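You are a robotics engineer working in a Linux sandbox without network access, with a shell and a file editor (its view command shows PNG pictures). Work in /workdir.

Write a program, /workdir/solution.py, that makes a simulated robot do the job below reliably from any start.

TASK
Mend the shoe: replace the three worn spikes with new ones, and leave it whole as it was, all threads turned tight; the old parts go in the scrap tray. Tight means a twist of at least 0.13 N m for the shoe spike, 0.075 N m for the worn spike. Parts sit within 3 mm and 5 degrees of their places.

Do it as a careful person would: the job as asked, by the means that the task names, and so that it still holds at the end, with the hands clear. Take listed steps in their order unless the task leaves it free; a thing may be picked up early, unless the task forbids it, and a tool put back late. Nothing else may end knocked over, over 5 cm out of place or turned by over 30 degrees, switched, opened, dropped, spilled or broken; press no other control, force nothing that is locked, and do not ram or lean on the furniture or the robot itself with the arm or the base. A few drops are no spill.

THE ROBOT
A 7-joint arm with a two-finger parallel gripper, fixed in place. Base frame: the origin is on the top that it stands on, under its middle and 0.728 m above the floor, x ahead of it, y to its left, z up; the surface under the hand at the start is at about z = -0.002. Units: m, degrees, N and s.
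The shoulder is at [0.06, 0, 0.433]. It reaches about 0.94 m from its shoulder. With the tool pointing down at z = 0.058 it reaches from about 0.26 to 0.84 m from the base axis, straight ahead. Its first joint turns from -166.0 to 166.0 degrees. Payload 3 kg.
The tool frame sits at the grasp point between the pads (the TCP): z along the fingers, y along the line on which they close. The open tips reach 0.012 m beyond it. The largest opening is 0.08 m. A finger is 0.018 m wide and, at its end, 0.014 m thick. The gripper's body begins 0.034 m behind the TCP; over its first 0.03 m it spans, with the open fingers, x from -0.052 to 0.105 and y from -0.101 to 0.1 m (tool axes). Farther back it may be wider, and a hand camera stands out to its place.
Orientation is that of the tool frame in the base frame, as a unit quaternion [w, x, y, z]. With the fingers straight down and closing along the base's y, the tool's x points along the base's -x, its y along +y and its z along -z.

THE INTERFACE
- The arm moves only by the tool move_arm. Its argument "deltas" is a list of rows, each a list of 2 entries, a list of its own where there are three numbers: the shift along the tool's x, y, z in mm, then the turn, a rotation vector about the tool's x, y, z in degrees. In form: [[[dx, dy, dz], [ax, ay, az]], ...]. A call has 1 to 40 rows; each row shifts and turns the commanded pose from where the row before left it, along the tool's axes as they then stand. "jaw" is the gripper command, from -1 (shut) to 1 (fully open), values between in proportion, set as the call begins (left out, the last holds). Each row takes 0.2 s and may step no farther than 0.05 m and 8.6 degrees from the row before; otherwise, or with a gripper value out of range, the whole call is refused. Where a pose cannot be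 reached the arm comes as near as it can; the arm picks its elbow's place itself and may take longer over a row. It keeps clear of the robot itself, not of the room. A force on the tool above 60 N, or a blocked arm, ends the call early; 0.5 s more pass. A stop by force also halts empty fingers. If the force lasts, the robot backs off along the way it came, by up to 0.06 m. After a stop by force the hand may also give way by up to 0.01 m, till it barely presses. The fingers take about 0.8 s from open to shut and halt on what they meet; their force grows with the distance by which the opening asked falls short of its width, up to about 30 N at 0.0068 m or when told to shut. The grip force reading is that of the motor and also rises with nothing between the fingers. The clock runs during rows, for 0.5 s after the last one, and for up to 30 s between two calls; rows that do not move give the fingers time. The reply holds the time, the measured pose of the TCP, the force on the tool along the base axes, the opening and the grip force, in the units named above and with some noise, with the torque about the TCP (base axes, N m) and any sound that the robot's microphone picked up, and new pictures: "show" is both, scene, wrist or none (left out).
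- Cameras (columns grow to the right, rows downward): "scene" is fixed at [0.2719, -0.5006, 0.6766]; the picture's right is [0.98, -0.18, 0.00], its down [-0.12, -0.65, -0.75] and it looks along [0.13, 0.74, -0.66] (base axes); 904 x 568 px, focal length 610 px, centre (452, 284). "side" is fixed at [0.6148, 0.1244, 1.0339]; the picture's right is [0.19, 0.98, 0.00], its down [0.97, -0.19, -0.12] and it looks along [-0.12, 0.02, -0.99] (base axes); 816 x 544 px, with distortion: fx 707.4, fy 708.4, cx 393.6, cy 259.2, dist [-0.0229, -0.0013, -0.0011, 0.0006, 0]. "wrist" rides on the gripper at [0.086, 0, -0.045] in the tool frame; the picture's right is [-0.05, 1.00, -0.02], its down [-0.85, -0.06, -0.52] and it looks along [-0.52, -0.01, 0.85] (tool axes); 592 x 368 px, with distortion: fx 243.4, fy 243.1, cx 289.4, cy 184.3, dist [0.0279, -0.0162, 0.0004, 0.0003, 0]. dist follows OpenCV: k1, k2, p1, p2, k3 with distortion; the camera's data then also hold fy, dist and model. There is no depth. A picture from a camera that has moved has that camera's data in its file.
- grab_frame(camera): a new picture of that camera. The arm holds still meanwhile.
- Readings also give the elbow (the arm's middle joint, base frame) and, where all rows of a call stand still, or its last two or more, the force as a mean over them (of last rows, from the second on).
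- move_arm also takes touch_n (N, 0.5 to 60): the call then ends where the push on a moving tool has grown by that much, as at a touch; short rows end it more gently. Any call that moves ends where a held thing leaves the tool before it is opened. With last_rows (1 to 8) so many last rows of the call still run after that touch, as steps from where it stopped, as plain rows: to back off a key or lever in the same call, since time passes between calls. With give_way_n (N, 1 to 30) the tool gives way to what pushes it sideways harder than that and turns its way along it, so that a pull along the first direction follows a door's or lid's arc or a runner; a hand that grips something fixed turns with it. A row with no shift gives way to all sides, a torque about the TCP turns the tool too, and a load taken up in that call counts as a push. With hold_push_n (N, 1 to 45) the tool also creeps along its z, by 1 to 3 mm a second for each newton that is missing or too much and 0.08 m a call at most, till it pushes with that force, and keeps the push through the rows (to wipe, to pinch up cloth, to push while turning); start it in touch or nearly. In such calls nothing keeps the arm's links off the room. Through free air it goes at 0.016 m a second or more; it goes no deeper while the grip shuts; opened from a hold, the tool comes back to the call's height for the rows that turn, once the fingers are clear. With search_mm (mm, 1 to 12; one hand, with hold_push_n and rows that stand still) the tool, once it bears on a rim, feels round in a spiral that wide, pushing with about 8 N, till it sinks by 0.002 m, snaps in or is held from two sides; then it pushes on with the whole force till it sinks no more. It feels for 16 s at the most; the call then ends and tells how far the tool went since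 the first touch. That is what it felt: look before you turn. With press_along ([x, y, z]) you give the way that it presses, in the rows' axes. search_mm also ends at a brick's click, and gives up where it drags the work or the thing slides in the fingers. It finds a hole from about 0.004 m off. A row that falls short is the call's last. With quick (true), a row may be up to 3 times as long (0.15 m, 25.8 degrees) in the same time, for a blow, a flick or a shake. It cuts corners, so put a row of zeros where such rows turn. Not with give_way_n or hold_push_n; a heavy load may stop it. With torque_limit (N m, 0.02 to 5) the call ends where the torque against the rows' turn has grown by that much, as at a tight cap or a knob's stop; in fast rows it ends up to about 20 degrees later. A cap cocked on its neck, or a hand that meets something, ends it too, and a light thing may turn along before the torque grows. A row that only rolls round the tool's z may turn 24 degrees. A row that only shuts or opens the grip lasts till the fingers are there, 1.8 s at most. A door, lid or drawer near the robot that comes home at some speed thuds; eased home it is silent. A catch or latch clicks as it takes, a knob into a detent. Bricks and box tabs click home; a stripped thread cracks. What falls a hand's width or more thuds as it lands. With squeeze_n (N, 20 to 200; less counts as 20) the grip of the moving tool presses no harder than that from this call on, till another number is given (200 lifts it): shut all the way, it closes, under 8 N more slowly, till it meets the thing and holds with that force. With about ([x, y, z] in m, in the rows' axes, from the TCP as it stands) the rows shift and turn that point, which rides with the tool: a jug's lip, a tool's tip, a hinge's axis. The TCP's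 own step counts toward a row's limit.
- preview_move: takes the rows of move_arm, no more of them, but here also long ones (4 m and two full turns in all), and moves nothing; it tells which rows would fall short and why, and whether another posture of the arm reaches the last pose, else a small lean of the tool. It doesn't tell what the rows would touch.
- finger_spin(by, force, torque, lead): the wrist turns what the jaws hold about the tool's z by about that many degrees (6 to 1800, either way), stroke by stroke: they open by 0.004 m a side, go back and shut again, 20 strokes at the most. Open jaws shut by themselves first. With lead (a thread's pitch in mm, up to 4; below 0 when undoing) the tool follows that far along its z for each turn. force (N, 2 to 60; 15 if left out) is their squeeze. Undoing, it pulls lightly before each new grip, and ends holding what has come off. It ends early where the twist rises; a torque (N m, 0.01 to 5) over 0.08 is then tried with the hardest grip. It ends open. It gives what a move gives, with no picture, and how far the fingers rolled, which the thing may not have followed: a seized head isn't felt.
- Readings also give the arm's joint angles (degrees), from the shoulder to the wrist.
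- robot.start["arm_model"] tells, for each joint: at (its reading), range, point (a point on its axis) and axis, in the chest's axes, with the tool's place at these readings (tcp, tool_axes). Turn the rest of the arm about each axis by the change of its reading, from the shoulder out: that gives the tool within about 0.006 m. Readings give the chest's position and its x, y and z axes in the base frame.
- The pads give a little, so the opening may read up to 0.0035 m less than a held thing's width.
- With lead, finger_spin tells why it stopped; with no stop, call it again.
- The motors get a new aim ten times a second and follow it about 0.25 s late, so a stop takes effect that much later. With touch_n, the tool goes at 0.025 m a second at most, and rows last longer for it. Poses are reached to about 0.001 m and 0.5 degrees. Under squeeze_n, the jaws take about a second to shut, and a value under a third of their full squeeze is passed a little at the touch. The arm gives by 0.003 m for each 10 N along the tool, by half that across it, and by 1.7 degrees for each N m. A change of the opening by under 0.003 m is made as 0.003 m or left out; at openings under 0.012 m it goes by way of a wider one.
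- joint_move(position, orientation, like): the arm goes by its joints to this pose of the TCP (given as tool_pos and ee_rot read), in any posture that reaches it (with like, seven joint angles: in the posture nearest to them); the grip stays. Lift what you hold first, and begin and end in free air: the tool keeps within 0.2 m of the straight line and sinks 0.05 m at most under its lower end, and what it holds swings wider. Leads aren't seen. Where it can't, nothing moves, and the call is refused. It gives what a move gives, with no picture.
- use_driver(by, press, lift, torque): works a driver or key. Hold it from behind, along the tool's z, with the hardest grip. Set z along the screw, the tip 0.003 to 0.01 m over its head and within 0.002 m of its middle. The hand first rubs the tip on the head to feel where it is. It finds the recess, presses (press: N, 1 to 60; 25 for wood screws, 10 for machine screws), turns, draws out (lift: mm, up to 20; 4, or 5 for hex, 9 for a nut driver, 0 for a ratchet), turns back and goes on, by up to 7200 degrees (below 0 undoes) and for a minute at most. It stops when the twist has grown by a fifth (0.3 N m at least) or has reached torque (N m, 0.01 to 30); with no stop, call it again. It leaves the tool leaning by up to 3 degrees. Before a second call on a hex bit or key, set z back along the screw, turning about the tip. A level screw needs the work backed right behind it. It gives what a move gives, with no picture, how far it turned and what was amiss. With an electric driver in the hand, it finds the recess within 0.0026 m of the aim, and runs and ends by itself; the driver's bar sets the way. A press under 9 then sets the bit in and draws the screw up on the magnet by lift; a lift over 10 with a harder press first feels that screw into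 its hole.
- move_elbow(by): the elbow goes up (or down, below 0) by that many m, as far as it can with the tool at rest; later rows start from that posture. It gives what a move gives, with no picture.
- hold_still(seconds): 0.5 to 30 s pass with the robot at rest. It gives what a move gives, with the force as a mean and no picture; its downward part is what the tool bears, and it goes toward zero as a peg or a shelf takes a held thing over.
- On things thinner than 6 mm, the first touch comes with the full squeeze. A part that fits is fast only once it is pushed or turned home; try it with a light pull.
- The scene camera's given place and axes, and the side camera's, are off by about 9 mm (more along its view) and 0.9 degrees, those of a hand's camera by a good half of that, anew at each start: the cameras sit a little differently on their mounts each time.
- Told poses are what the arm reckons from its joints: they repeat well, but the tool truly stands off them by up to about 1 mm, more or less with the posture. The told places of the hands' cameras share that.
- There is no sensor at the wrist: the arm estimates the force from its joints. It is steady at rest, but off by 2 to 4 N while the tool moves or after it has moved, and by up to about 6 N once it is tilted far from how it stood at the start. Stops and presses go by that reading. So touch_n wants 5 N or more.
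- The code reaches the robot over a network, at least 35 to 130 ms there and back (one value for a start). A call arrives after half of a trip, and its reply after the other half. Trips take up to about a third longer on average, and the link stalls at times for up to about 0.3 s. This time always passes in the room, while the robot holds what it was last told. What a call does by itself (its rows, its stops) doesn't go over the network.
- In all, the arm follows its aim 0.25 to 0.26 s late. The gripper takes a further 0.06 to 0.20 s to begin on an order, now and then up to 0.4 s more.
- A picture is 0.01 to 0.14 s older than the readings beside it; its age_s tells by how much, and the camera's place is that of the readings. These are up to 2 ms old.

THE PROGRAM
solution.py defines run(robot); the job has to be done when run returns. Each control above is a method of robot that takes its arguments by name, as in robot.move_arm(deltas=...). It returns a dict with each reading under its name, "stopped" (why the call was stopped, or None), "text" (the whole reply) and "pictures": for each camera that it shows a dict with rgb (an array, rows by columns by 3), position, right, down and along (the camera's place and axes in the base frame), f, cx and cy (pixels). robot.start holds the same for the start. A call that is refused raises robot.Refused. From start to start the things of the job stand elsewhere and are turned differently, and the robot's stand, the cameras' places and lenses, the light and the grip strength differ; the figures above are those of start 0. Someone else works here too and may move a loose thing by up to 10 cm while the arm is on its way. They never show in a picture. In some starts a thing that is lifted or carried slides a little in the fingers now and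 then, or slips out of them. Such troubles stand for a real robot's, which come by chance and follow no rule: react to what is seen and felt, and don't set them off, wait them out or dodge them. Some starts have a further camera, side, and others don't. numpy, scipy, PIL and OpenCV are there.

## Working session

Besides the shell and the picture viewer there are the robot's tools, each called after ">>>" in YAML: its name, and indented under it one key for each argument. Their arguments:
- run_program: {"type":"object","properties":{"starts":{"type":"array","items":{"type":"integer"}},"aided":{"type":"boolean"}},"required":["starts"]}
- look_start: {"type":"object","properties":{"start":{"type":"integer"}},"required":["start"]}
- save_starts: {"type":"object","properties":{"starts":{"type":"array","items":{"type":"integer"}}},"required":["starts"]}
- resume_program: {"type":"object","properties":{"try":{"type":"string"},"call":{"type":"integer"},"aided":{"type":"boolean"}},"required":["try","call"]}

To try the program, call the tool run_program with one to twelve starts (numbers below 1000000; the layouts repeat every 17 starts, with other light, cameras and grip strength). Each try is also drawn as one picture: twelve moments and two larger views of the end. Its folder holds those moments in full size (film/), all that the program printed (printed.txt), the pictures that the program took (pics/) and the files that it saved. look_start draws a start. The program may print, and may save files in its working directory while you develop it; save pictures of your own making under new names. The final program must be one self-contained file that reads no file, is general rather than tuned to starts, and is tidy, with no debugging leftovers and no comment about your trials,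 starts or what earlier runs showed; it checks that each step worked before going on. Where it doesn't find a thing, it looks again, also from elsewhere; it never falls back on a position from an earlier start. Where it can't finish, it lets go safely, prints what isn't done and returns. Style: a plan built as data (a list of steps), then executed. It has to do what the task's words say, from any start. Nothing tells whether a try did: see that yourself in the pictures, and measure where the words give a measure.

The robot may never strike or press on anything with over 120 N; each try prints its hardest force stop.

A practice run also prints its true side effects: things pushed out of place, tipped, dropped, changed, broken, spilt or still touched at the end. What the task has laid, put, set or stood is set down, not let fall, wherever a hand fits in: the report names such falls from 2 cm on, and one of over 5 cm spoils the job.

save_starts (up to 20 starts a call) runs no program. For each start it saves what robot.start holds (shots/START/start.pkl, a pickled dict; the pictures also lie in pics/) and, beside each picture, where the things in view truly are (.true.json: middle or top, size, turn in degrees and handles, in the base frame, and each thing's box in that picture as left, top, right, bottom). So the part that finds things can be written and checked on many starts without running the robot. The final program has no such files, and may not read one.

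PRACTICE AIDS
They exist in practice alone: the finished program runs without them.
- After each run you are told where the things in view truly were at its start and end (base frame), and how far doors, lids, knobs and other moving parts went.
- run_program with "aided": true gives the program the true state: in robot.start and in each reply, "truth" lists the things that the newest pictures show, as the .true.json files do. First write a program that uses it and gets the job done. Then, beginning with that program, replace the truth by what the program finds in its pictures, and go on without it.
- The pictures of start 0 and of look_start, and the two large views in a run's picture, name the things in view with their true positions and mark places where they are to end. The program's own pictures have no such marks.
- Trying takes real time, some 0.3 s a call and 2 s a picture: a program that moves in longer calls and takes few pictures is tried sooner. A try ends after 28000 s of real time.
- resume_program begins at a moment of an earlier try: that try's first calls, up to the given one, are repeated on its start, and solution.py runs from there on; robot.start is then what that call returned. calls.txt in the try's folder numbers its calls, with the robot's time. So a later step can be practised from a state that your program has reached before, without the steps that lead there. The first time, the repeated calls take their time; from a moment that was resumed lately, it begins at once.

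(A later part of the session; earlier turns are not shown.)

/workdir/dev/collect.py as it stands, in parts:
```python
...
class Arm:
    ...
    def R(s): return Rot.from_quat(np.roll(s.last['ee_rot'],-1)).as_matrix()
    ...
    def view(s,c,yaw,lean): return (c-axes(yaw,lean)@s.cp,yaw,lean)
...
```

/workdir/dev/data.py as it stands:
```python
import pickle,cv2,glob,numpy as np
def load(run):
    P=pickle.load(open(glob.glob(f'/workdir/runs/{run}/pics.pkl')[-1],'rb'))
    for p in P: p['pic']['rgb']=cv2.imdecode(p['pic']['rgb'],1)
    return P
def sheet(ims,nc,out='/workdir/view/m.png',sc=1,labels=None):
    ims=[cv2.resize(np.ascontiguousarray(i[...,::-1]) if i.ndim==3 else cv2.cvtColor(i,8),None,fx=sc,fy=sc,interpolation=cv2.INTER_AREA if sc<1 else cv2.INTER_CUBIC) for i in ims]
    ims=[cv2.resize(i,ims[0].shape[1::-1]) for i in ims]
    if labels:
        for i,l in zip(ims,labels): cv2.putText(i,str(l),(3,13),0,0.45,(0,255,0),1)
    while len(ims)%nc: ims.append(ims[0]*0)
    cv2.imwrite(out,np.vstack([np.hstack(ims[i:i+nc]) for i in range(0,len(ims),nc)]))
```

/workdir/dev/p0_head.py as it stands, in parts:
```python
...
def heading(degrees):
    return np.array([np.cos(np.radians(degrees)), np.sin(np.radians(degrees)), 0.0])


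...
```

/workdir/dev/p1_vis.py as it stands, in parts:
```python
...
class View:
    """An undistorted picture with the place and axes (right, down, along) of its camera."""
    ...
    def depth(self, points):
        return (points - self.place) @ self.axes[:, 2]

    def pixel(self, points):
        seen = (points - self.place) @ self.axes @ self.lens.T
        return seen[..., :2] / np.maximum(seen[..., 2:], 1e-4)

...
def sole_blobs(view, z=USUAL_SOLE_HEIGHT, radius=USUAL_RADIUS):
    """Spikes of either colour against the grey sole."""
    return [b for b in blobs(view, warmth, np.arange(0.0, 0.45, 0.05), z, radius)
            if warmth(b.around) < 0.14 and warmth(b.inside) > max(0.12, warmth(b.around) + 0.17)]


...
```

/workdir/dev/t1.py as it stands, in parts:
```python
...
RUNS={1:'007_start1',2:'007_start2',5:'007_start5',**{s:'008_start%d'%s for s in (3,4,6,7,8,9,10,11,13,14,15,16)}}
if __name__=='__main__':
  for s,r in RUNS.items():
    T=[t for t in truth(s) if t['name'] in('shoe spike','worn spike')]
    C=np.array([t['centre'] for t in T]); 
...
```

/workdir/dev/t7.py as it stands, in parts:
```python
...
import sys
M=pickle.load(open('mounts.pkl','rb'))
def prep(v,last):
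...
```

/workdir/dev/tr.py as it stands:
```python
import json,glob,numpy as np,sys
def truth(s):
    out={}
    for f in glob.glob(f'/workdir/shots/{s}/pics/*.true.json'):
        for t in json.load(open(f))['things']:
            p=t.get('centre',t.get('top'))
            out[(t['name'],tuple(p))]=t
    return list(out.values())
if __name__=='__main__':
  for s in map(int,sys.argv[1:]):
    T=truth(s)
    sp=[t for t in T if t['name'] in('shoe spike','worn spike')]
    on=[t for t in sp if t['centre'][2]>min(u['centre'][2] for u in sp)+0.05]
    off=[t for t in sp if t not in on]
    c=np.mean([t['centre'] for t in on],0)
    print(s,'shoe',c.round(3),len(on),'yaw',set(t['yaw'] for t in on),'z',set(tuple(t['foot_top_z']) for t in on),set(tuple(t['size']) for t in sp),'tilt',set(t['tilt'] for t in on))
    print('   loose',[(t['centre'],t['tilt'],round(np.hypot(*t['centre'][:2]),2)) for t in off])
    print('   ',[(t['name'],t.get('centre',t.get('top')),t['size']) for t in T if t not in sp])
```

View /workdir/view/m.png

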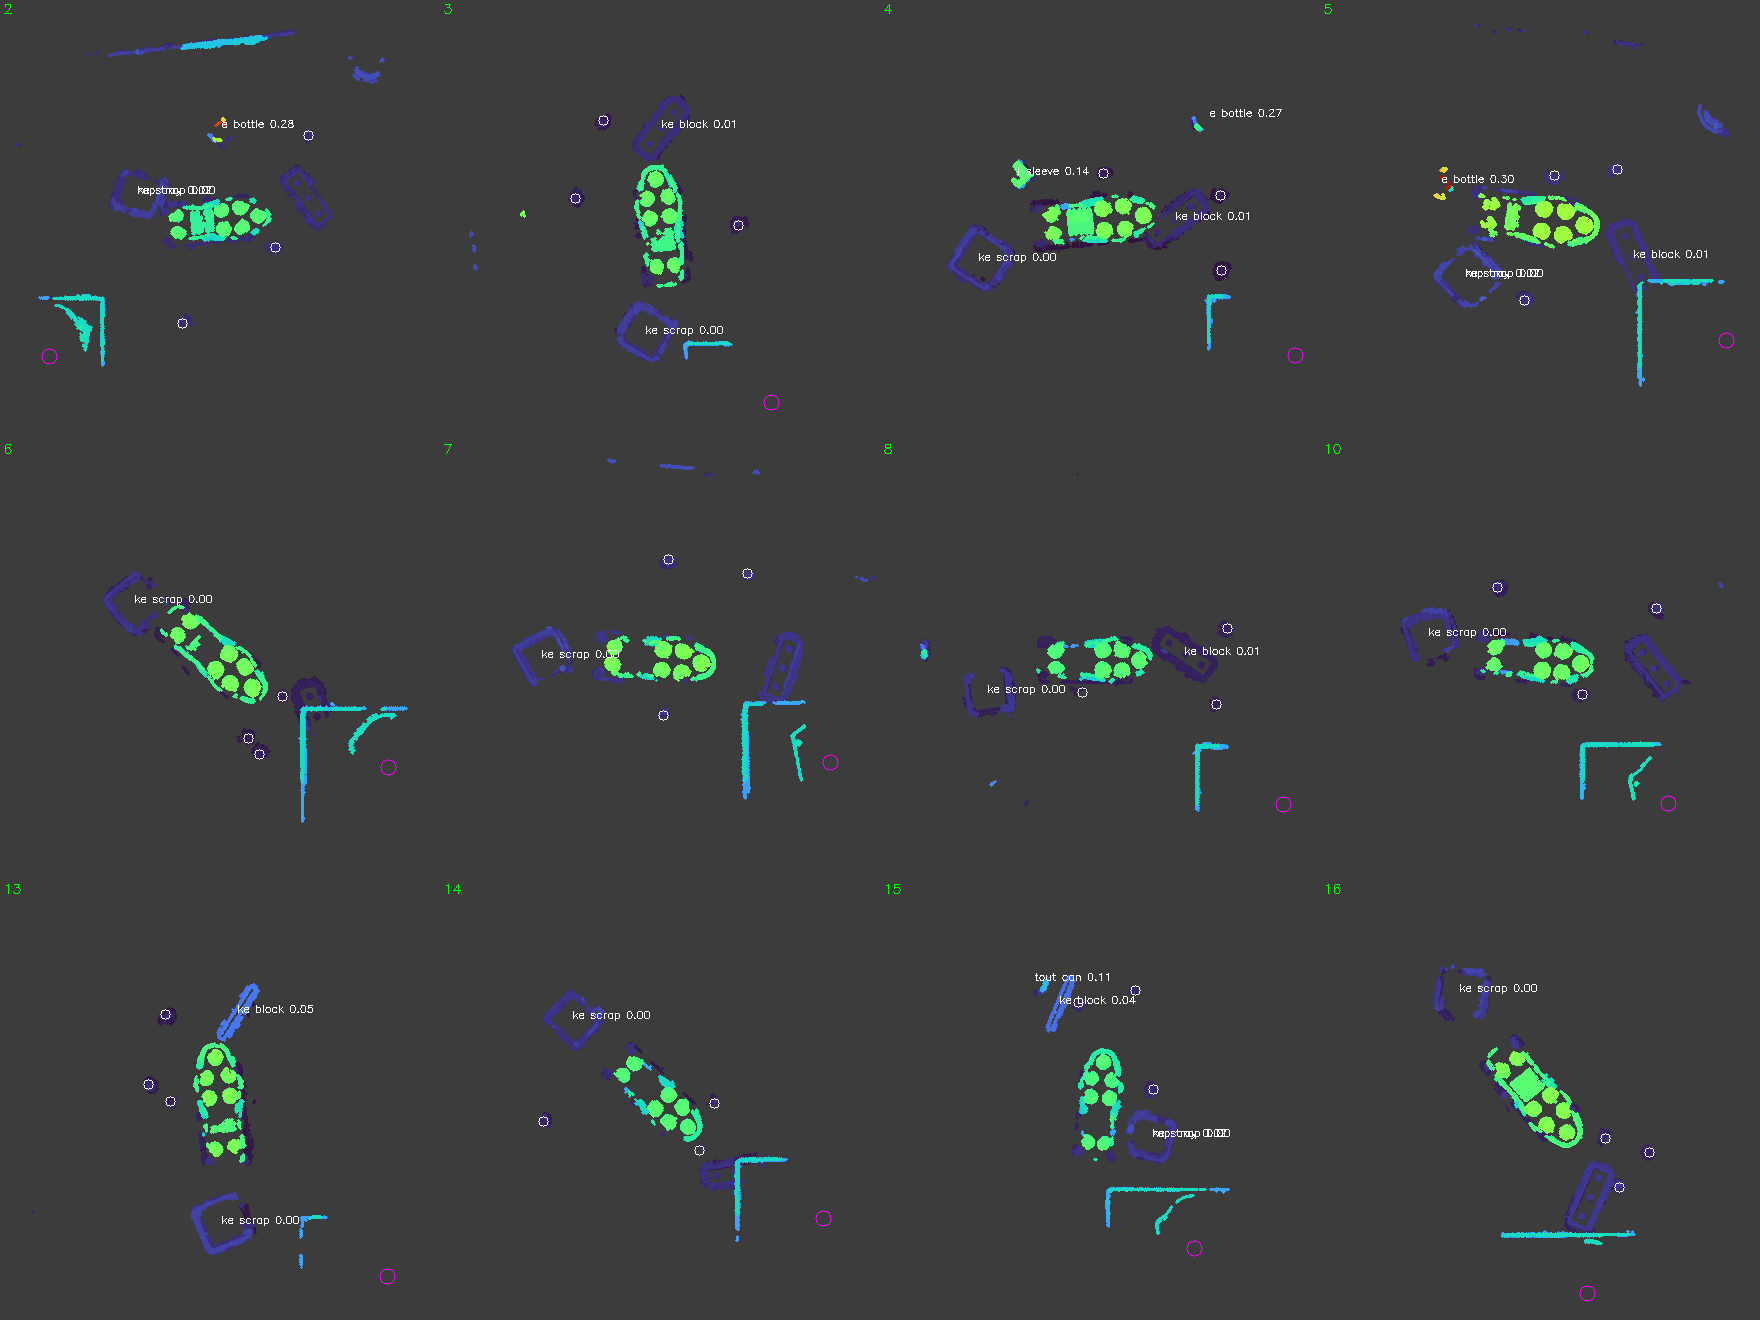

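```bash
cd /workdir/dev && cat > t8.py <<'E'
from t1 import *
from itertools import product
ims=[]
for s in (1,3,6,8,10,13,14,16,7,11):
  for p in [p for p in load(RUNS[s]) if p['tag']=='scene'][:1]:
    v=View(p['pic']); l=p['last']; R=Rotation.from_quat(np.roll(l['ee_rot'],-1)); t=np.array(l['tool_pos'])
    T=[q for q in p['truth'] if q['name'].endswith('spike') and q['centre'][2]>0.05]
    C=np.array([q['centre'] for q in T]); B=np.array([b.pixel for b in sole_blobs(v)]); U=v.pixel(C+[0,0,0.002])
    if len(B)<3: continue
    offs=(B[:,None]-U).reshape(-1,2); n=(np.linalg.norm(offs[:,None]-offs,axis=2)<3).sum(1); off=offs[n.argmax()]
    st=pickle.load(open(f'/workdir/shots/{s}/start.pkl','rb')); cp=Rotation.from_quat(np.roll(st['ee_rot'],-1)).inv().apply(st['pictures']['wrist']['position']-st['tool_pos'])
    boxes=[((-.032,-.1,-.1),(.032,.1,-.034)),((-.052,-.04,-.075),(0,.04,-.04)),(tuple(cp-0.02),tuple(cp+0.02)),((-.045,-.085,-.16),(.045,.045,-.1))]
    c=v.pixel(t+R.apply([0,0,-0.09]))+off; h=int(v.f*0.15/v.depth(t)); sc=560/(2*h)
    im=cv2.resize(cv2.getRectSubPix(v.rgb,(2*h,2*h),tuple(c)),(560,560),interpolation=cv2.INTER_CUBIC).clip(0,255).astype(np.uint8)
    for (lo,hi),col in zip(boxes,[(255,0,0),(0,255,0),(0,255,255),(255,0,255)]):
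        cs=np.array(list(product(*zip(lo,hi)))); u=((v.pixel(t+R.apply(cs))+off-c)*sc+280).astype(int)
        for i in range(8):
            for b in(1,2,4):
                if not i&b: cv2.line(im,tuple(u[i]),tuple(u[i|b]),col,1)
    ims.append(im); print(s,cp.round(3))
sheet(ims[:9],3)
E
python t8.py
```

```text
3 [ 0.087  0.002 -0.047]
6 [ 0.087  0.003 -0.044]
8 [ 0.088  0.001 -0.048]
10 [ 0.084 -0.003 -0.049]
13 [ 0.086 -0.008 -0.044]
14 [ 0.084 -0.    -0.046]
16 [ 0.088  0.005 -0.047]
7 [ 0.083 -0.001 -0.045]
11 [ 0.087 -0.003 -0.044]
```

View /workdir/view/m.png

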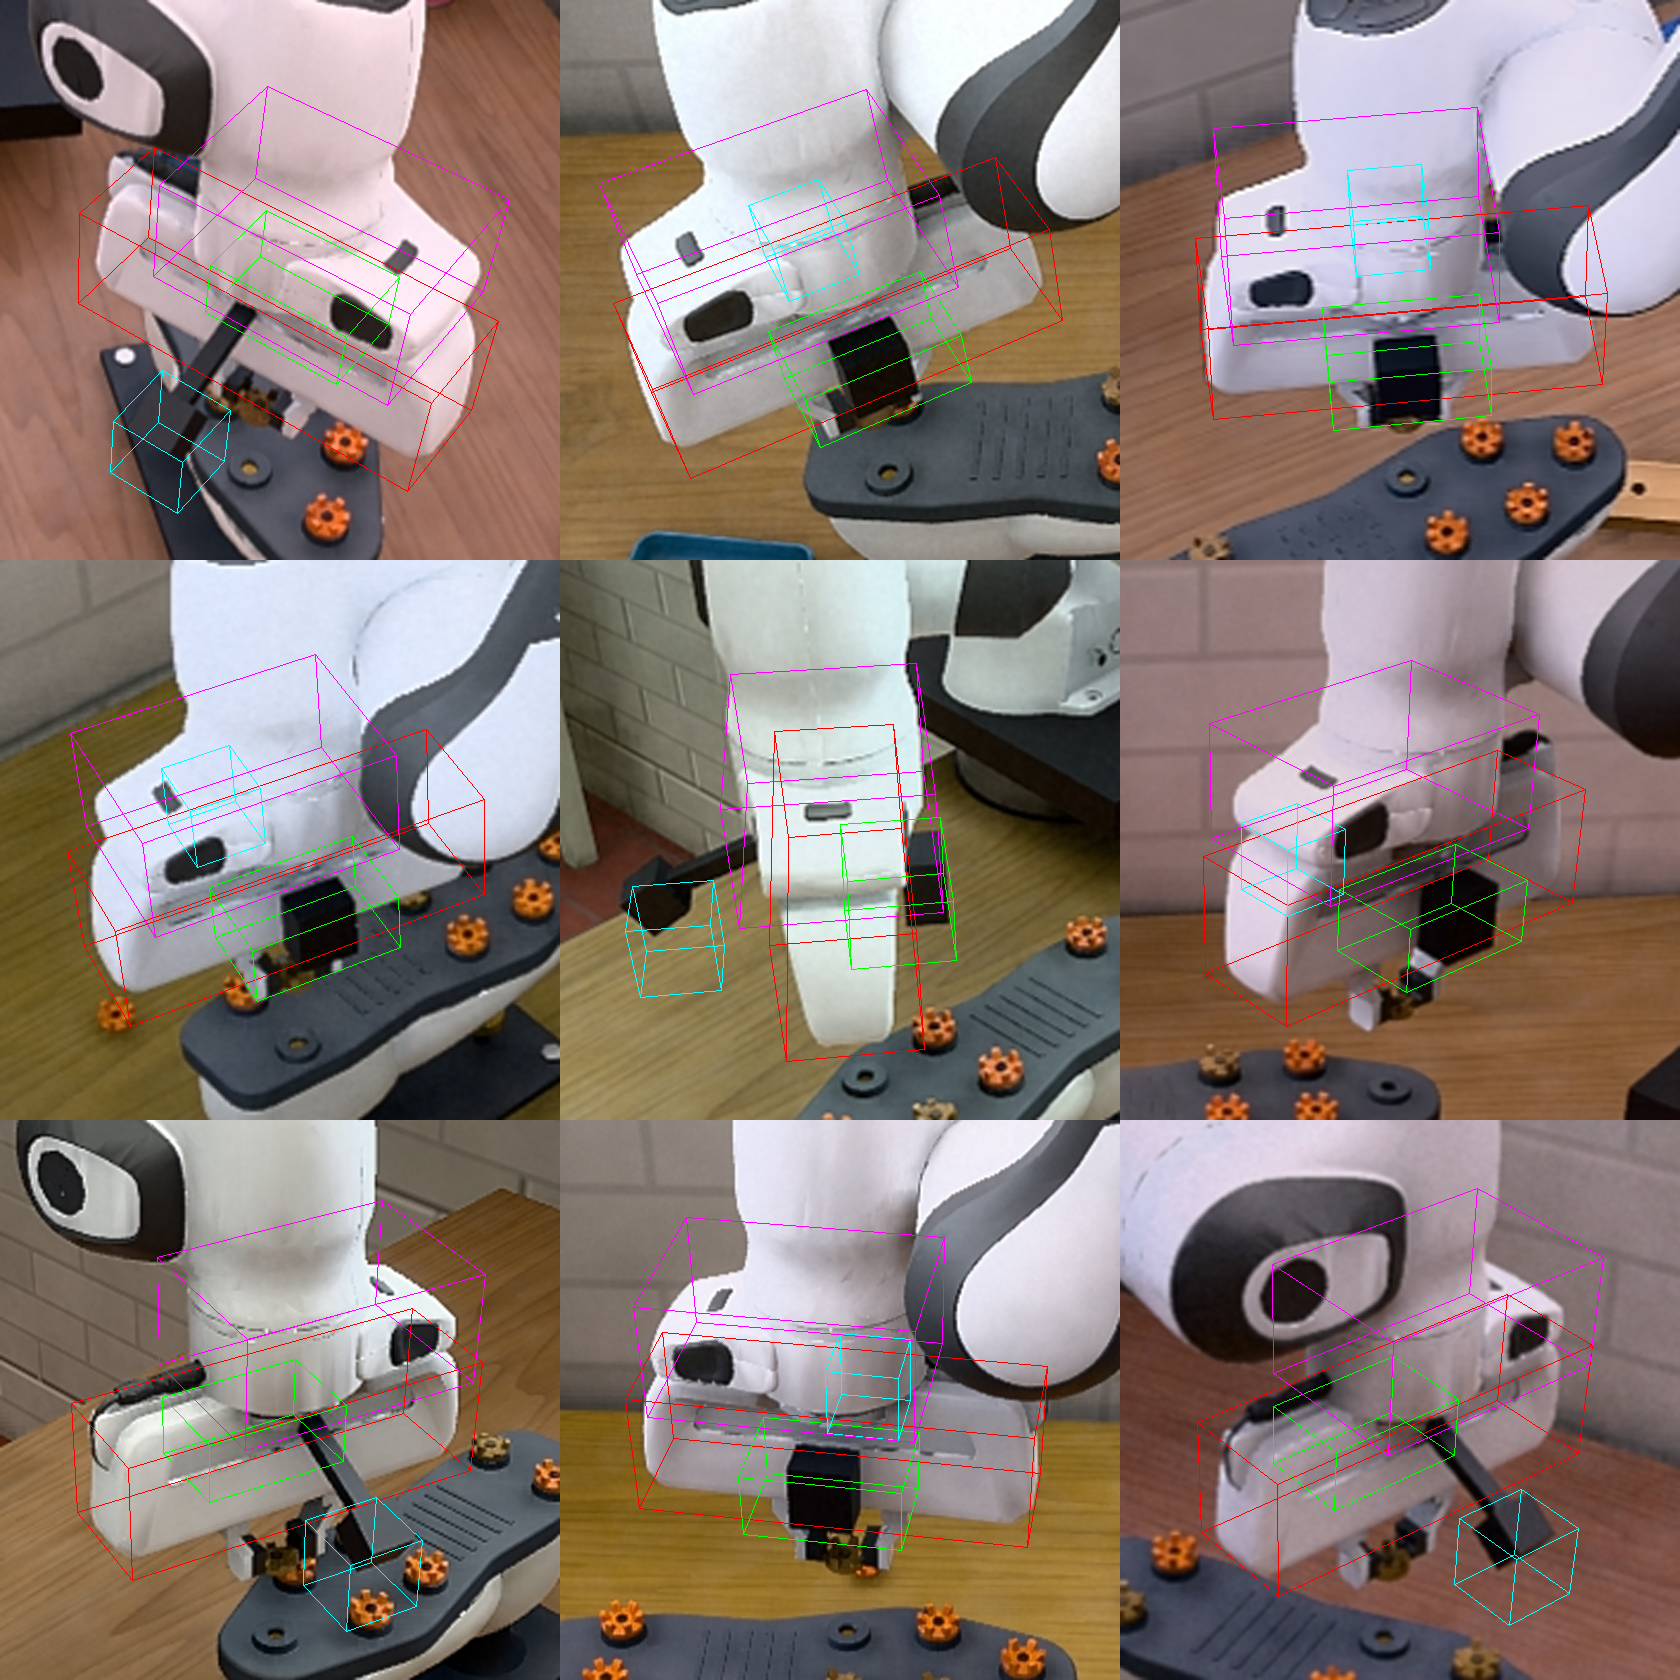

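```bash
cd /workdir/dev
cat > t9.py <<'E'
from t1 import *
M=pickle.load(open('mounts.pkl','rb'))
def redness(rgb): return (rgb[...,0]-rgb[...,1])/(rgb[...,0]+rgb[...,1]+40)
if __name__=='__main__':
  ims=[];out=[]
  for s in RUNS:
    m,k,S,L=M[s]; n={}
    for p in load(RUNS[s]):
        if p['tag'] in('pick2','done') or p.get('what') in('gripped','lifted','over'):
            v=View(p['pic'],m); l=p['last']; t=min(p['truth'],key=lambda t:np.linalg.norm(np.subtract(t.get('centre',[9,9,9]),l['tool_pos'])))
            if t['name']!='shoe spike' or np.linalg.norm(np.subtract(t['centre'],l['tool_pos']))>0.06: continue
            w=p.get('what',p['tag']); out.append((s,w,v,l,t,k))
            if w in('pick2','over') and w not in n and len(ims)<40:
                n[w]=1
                im=cv2.getRectSubPix(v.rgb,(88,88),tuple(v.pixel(np.array(t['centre']))))
                ims+=[im.astype(np.uint8),cv2.applyColorMap(np.clip(redness(im)*500,0,255).astype(np.uint8),cv2.COLORMAP_TURBO)[...,::-1]]
  pickle.dump(out,open('/tmp/close.pkl','wb')); print(len(out))
  sheet(ims,8,sc=2.3)
E
python t9.py
```

```text
Traceback (most recent call last):
  File "/workdir/dev/t9.py", line 10, in <module>
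    v=View(p['pic'],m); l=p['last']; t=min(p['truth'],key=lambda t:np.linalg.norm(np.subtract(t.get('centre',[9,9,9]),l['tool_pos'])))
                                       ~~~^^^^^^^^^^^^^^^^^^^^^^^^^^^^^^^^^^^^^^^^^^^^^^^^^^^^^^^^^^^^^^^^^^^^^^^^^^^^^^^^^^^^^^^^^^^^
ValueError: min() iterable argument is empty
```

View /workdir/view/m.png

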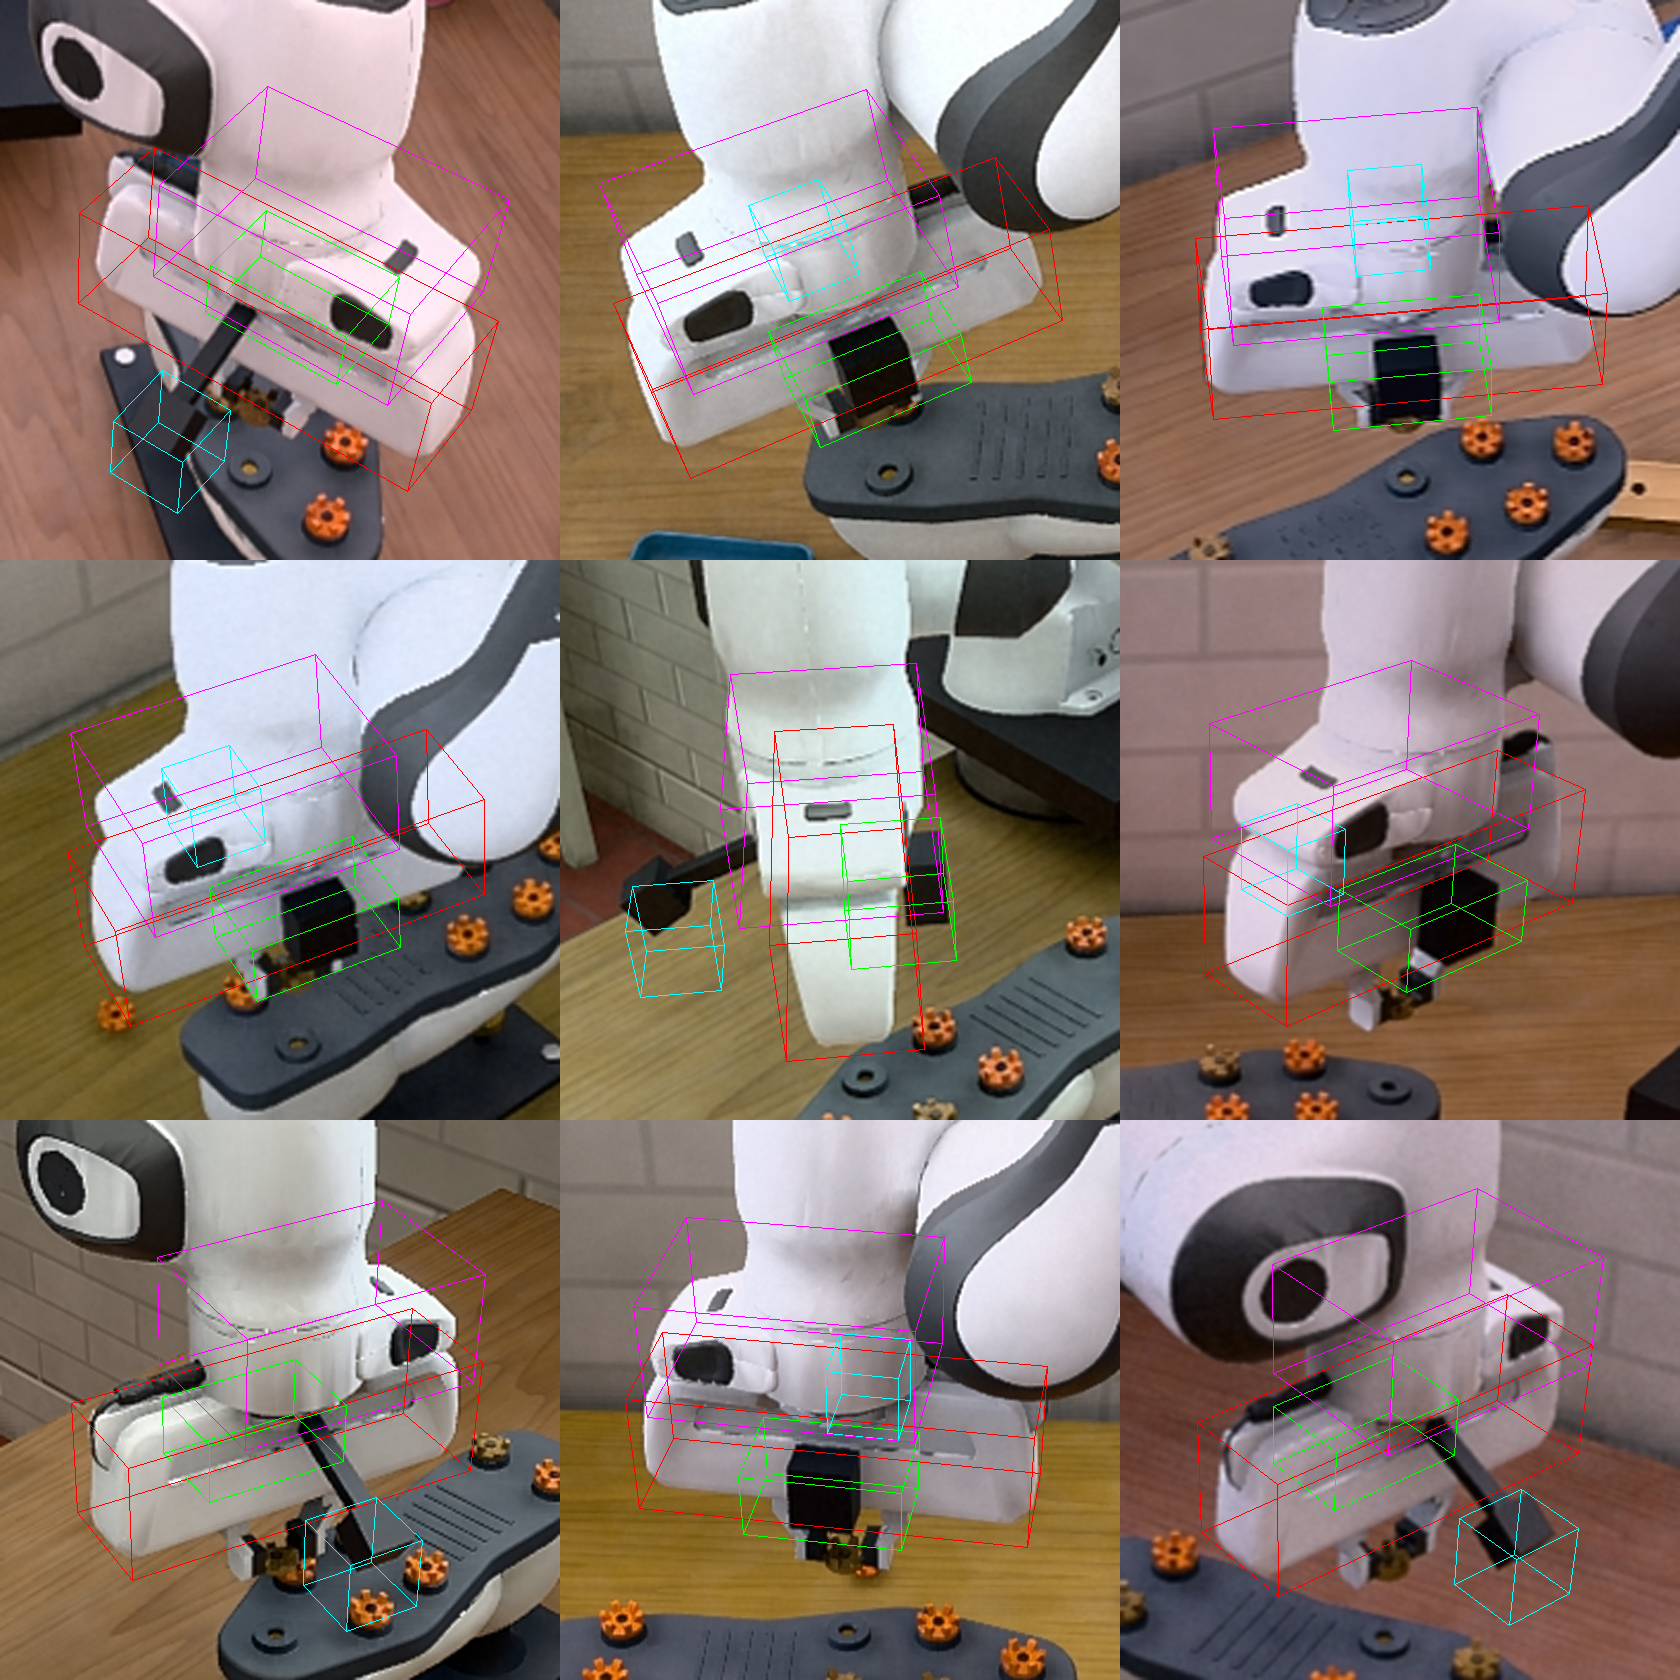

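```bash
cd /workdir/dev && sed -i "s/        if p\['tag'\] in('pick2','done') or p.get('what') in('gripped','lifted','over'):/        if p['truth'] and (p['tag'] in('pick2','done') or p.get('what') in('gripped','lifted','over')):/" t9.py && python t9.py
```

```text
87
```

View /workdir/view/m.png

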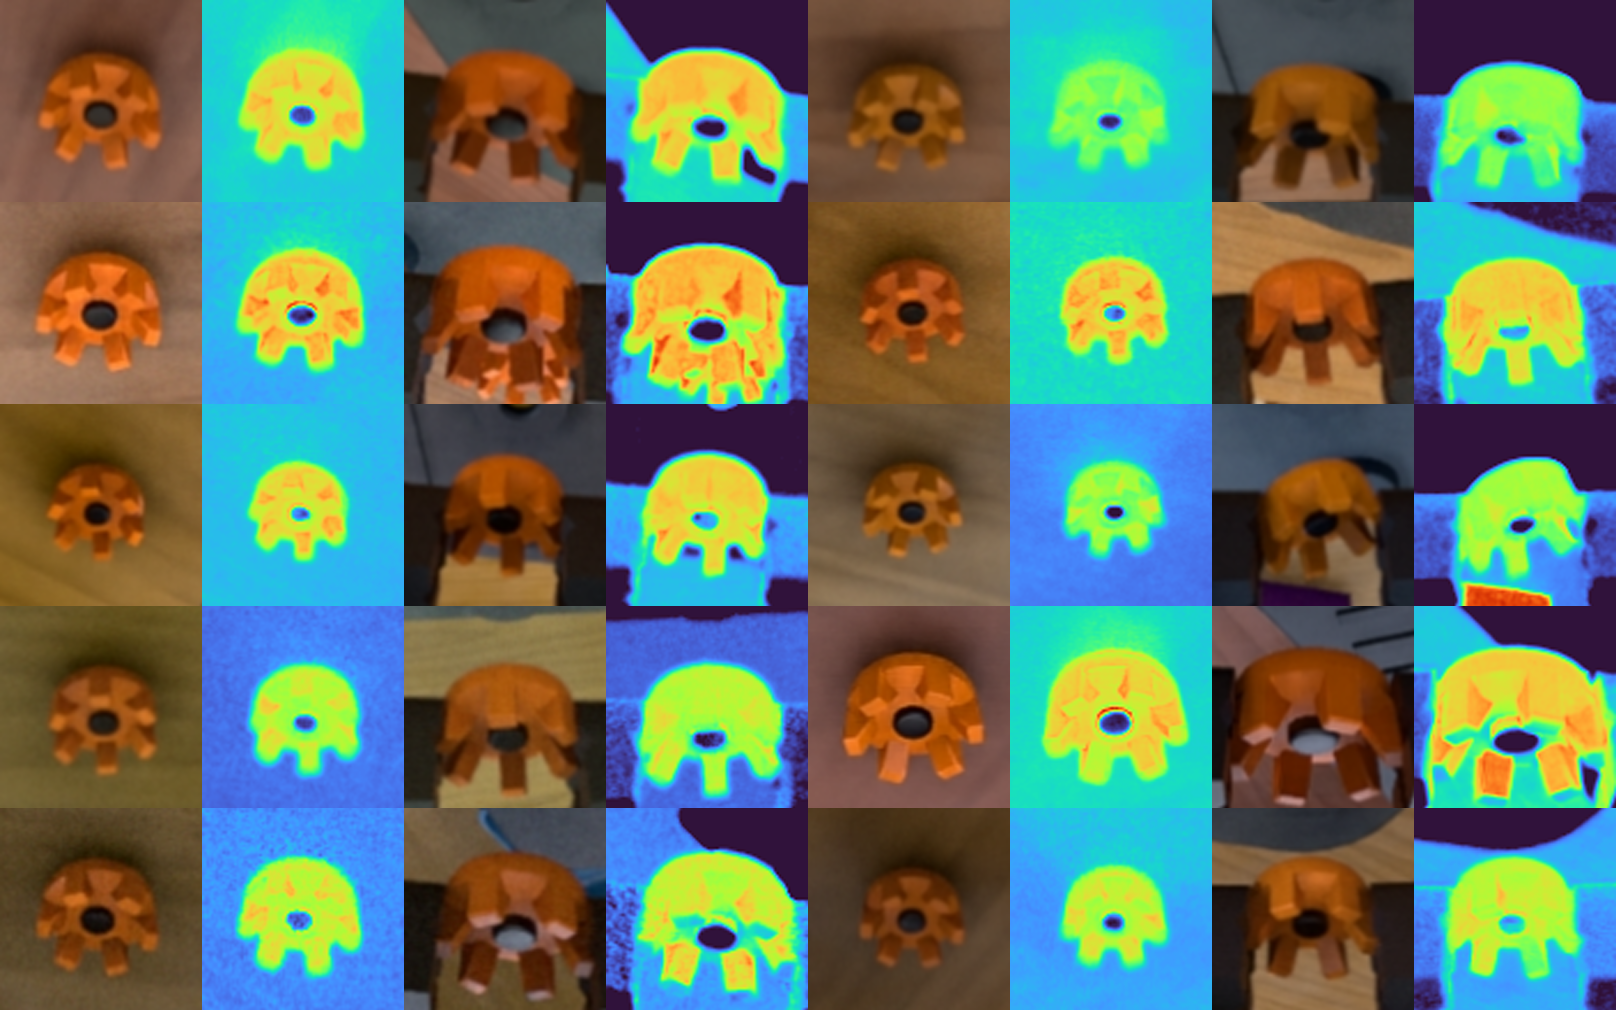

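```bash
cd /workdir/dev && cat > t10.py <<'E'
from t9 import *
import sys
def rings(*sizes):
    return np.array([radius * heading(a) + z * UP for radius, z in sizes for a in range(0, 360, 20)])
def shape(q):
    lug=[[r,s*w,z] for r,w,z in ((q[0],q[4],-0.15),(q[1],q[4],-0.2),(q[2],q[5],q[6]),(q[3],q[5],q[7])) for s in(-1,1)]
    return [(rings((0.35,-0.845),(0.35,-0.4)),0),(rings((q[8],q[9]),(q[8],-0.22),(0.8,q[10])),1),(rings((q[11],-0.1),(q[11],q[12])),0)]+[(Rotation.from_euler('z',a,degrees=True).apply(lug),1) for a in range(0,360,60)]
Q=np.array([.52,.95,.9,1.05,.17,.15,.40,.36,1,-.4,-.1,.28,.1])
PARTS=shape(Q)
def drawing(view,place,axes,radius,middle,half):
    canvas=np.zeros((4*(2*half+1),)*2,np.uint8)
    eye=(view.place-place)@axes
    stem,disc,*crown=PARTS
    crown.sort(key=lambda part:part[0].mean(0)[:2]@eye[:2])
    for points,shade in ([stem,disc,*crown] if eye[2]>0 else [*crown,disc,stem]):
        px=(view.pixel(place+radius*points@axes.T)-middle+half)*4+1.5
        cv2.fillConvexPoly(canvas,cv2.convexHull((16*px).astype(np.int32)),255*shade,shift=4)
    return cv2.GaussianBlur(cv2.resize(canvas,None,fx=.25,fy=.25,interpolation=cv2.INTER_AREA).astype(np.float32)/255,(0,0),0.8)
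def match(view,guess,radius):
    middle=view.pixel(guess); size=view.f*radius/view.depth(guess); half=int(1.45*size); slack=int(0.6*size)
    red=redness(cv2.getRectSubPix(view.rgb,(2*(half+slack)+1,)*2,tuple(middle)))
    top=np.percentile(red,92); clipped=np.clip(red,0.4*top,top)
    tries=[]
    for tilt in range(0,181,15):
        for way in np.linspace(0,360,1+int(21*np.sin(np.radians(tilt))),endpoint=False):
            for spin in range(0,60,15):
                axes=Rotation.from_euler('ZYZ',[way,tilt,spin],degrees=True).as_matrix()
                _,score,_,corner=cv2.minMaxLoc(cv2.matchTemplate(clipped,drawing(view,guess,axes,radius,middle,half),cv2.TM_CCOEFF_NORMED))
                tries.append((score,axes,middle+corner-slack))
    out=[]
    for _,axes,pixel in sorted(tries,key=lambda t:-t[0])[:3]:
        place=view.place+view.ray(pixel)*np.linalg.norm(guess-view.place)
        red=redness(cv2.getRectSubPix(view.rgb,(2*half+1,)*2,tuple(pixel)))
        d=drawing(view,place,axes,radius,pixel,half)
        hi,lo=np.median(red[d>0.9]),np.percentile(red[d<0.02],80)
        target=cv2.GaussianBlur(np.clip((red-lo)/max(hi-lo,0.02)*1.6-0.3,0,1),(0,0),0.7)
        out.append(refine(view,place,axes,radius,pixel,half,target))
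    return max(out,key=lambda o:o[0])
def refine(view,place,axes,radius,pixel,half,target,n=10):
    ray=view.ray(pixel)
    def moved(step): return place+0.0003*(step[:3]+4*ray*(ray@step[:3])),cv2.Rodrigues(0.04*step[3:])[0]@axes
    def drawn(step): return drawing(view,*moved(step),radius,pixel,half).ravel()
    for _ in range(n):
        J=np.column_stack([(drawn(s)-drawn(-s))/2 for s in np.eye(6)])
        place,axes=moved(np.clip(np.linalg.lstsq(J,target.ravel()-drawn(np.zeros(6)),rcond=0.01)[0],-2,2))
    return np.corrcoef(target.ravel(),drawn(np.zeros(6)))[0,1],place,axes,pixel,half,target
if __name__=='__main__':
    D=pickle.load(open('/tmp/close.pkl','rb')); t0=time.time()
    F=[match(v,np.array(t['centre'])+[0,0,0.001],0.0111*k) for s,w,v,l,t,k in D]; print((time.time()-t0)/len(D))
    for it in range(6):
        A=[];b=[]
        for (s,w,v,l,t,k),(c,pl,ax,px,half,tg) in zip(D,F):
            if c<0.9: continue
            def dr(q):
                global PARTS; PARTS=shape(q); return drawing(v,pl,ax,0.0111*k,px,half).ravel()
            A.append(np.column_stack([(dr(Q+e)-dr(Q-e))/2 for e in 0.03*np.eye(len(Q))])); b.append(tg.ravel()-dr(Q))
        A=np.vstack(A+[3*np.eye(len(Q))]); b=np.concatenate(b+[0*Q])
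        Q=Q+0.03*np.linalg.lstsq(A,b,rcond=None)[0]; PARTS=shape(Q)
        F=[refine(d[2],f[1],f[2],0.0111*d[5],*f[3:],n=4) for d,f in zip(D,F)]
        print(Q.round(2).tolist(),np.median([f[0] for f in F]))
    for W in('pick2','gripped','lifted','over','done'):
        E=[]
        for (s,w,v,l,t,k),(c,pl,ax,px,half,tg) in zip(D,F):
            if w!=W: continue
            R=Rotation.from_quat(np.roll(l['ee_rot'],-1)).inv()
            E.append([s,c*100,*R.apply(pl-t['centre'])*1000,*np.degrees(R.apply(ax[:,2])[:2]),t['tilt']])
        E=np.array(E); ok=E[:,-1]<3; print(W,len(E),'mean',E[ok].mean(0)[1:].round(1),'sd',E[ok].std(0)[1:].round(1),'min c',E[:,1].min().round())
        np.set_printoptions(suppress=True); print(E[~ok|(abs(E[:,5:7]).max(1)>5)].round(1))
E
python t10.py
```

```text
0.6626182616442099
[0.5, 0.96, 0.86, 1.02, 0.2, 0.15, 0.42, 0.34, 1.01, -0.41, -0.09, 0.23, 0.14] 0.9763220261688267
[0.49, 0.98, 0.84, 1.01, 0.2, 0.15, 0.42, 0.34, 1.01, -0.43, -0.08, 0.2, 0.16] 0.9810028813642403
[0.48, 0.98, 0.84, 1.0, 0.2, 0.16, 0.41, 0.34, 1.01, -0.44, -0.08, 0.19, 0.17] 0.9818992592957118
[0.48, 0.98, 0.83, 1.0, 0.2, 0.16, 0.41, 0.34, 1.01, -0.45, -0.08, 0.19, 0.17] 0.9821737343297317
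[0.48, 0.98, 0.83, 1.0, 0.2, 0.16, 0.4, 0.34, 1.01, -0.46, -0.08, 0.19, 0.17] 0.9823057122634449
[0.48, 0.98, 0.83, 1.0, 0.19, 0.16, 0.39, 0.34, 1.0, -0.46, -0.08, 0.19, 0.16] 0.9825735530903795
pick2 17 mean [98.9 -0.6  0.  -3.   2.7  0.2  0. ] sd [0.2 0.7 0.5 0.9 0.5 0.8 0. ] min c 98.0
[]
gripped 17 mean [97.7 -0.9  0.1 -2.9  1.2  0.3  0.1] sd [1.3 1.4 0.5 1.  1.  1.1 0.3] min c 93.0
[[ 8.  97.  -0.   1.5 -2.6 -0.  16.  17. ]]
lifted 17 mean [98.  -1.5  0.1 -2.9  0.3 -0.   0.3] sd [0.5 1.4 0.6 1.1 1.4 0.9 0.6] min c 97.0
[[ 8.  97.5 -1.4  0.7 -2.1 -1.3 17.4 17. ]]
over 18 mean [95.5 -1.5  0.2 -3.   1.  -0.3  0.4] sd [ 3.4  1.2  0.6  1.3 11.2  1.6  0.6] min c 88.0
[[ 3.  89.4 -3.   0.4 -1.4 45.4 -6.   0. ]
 [ 8.  88.3 -0.6  1.2 -3.2 -3.  19.1 18. ]]
done 18 mean [98.8  0.3  0.  -4.3  2.4  0.4  0. ] sd [0.6 2.  0.4 2.2 0.8 1.  0. ] min c 97.0
[]
```

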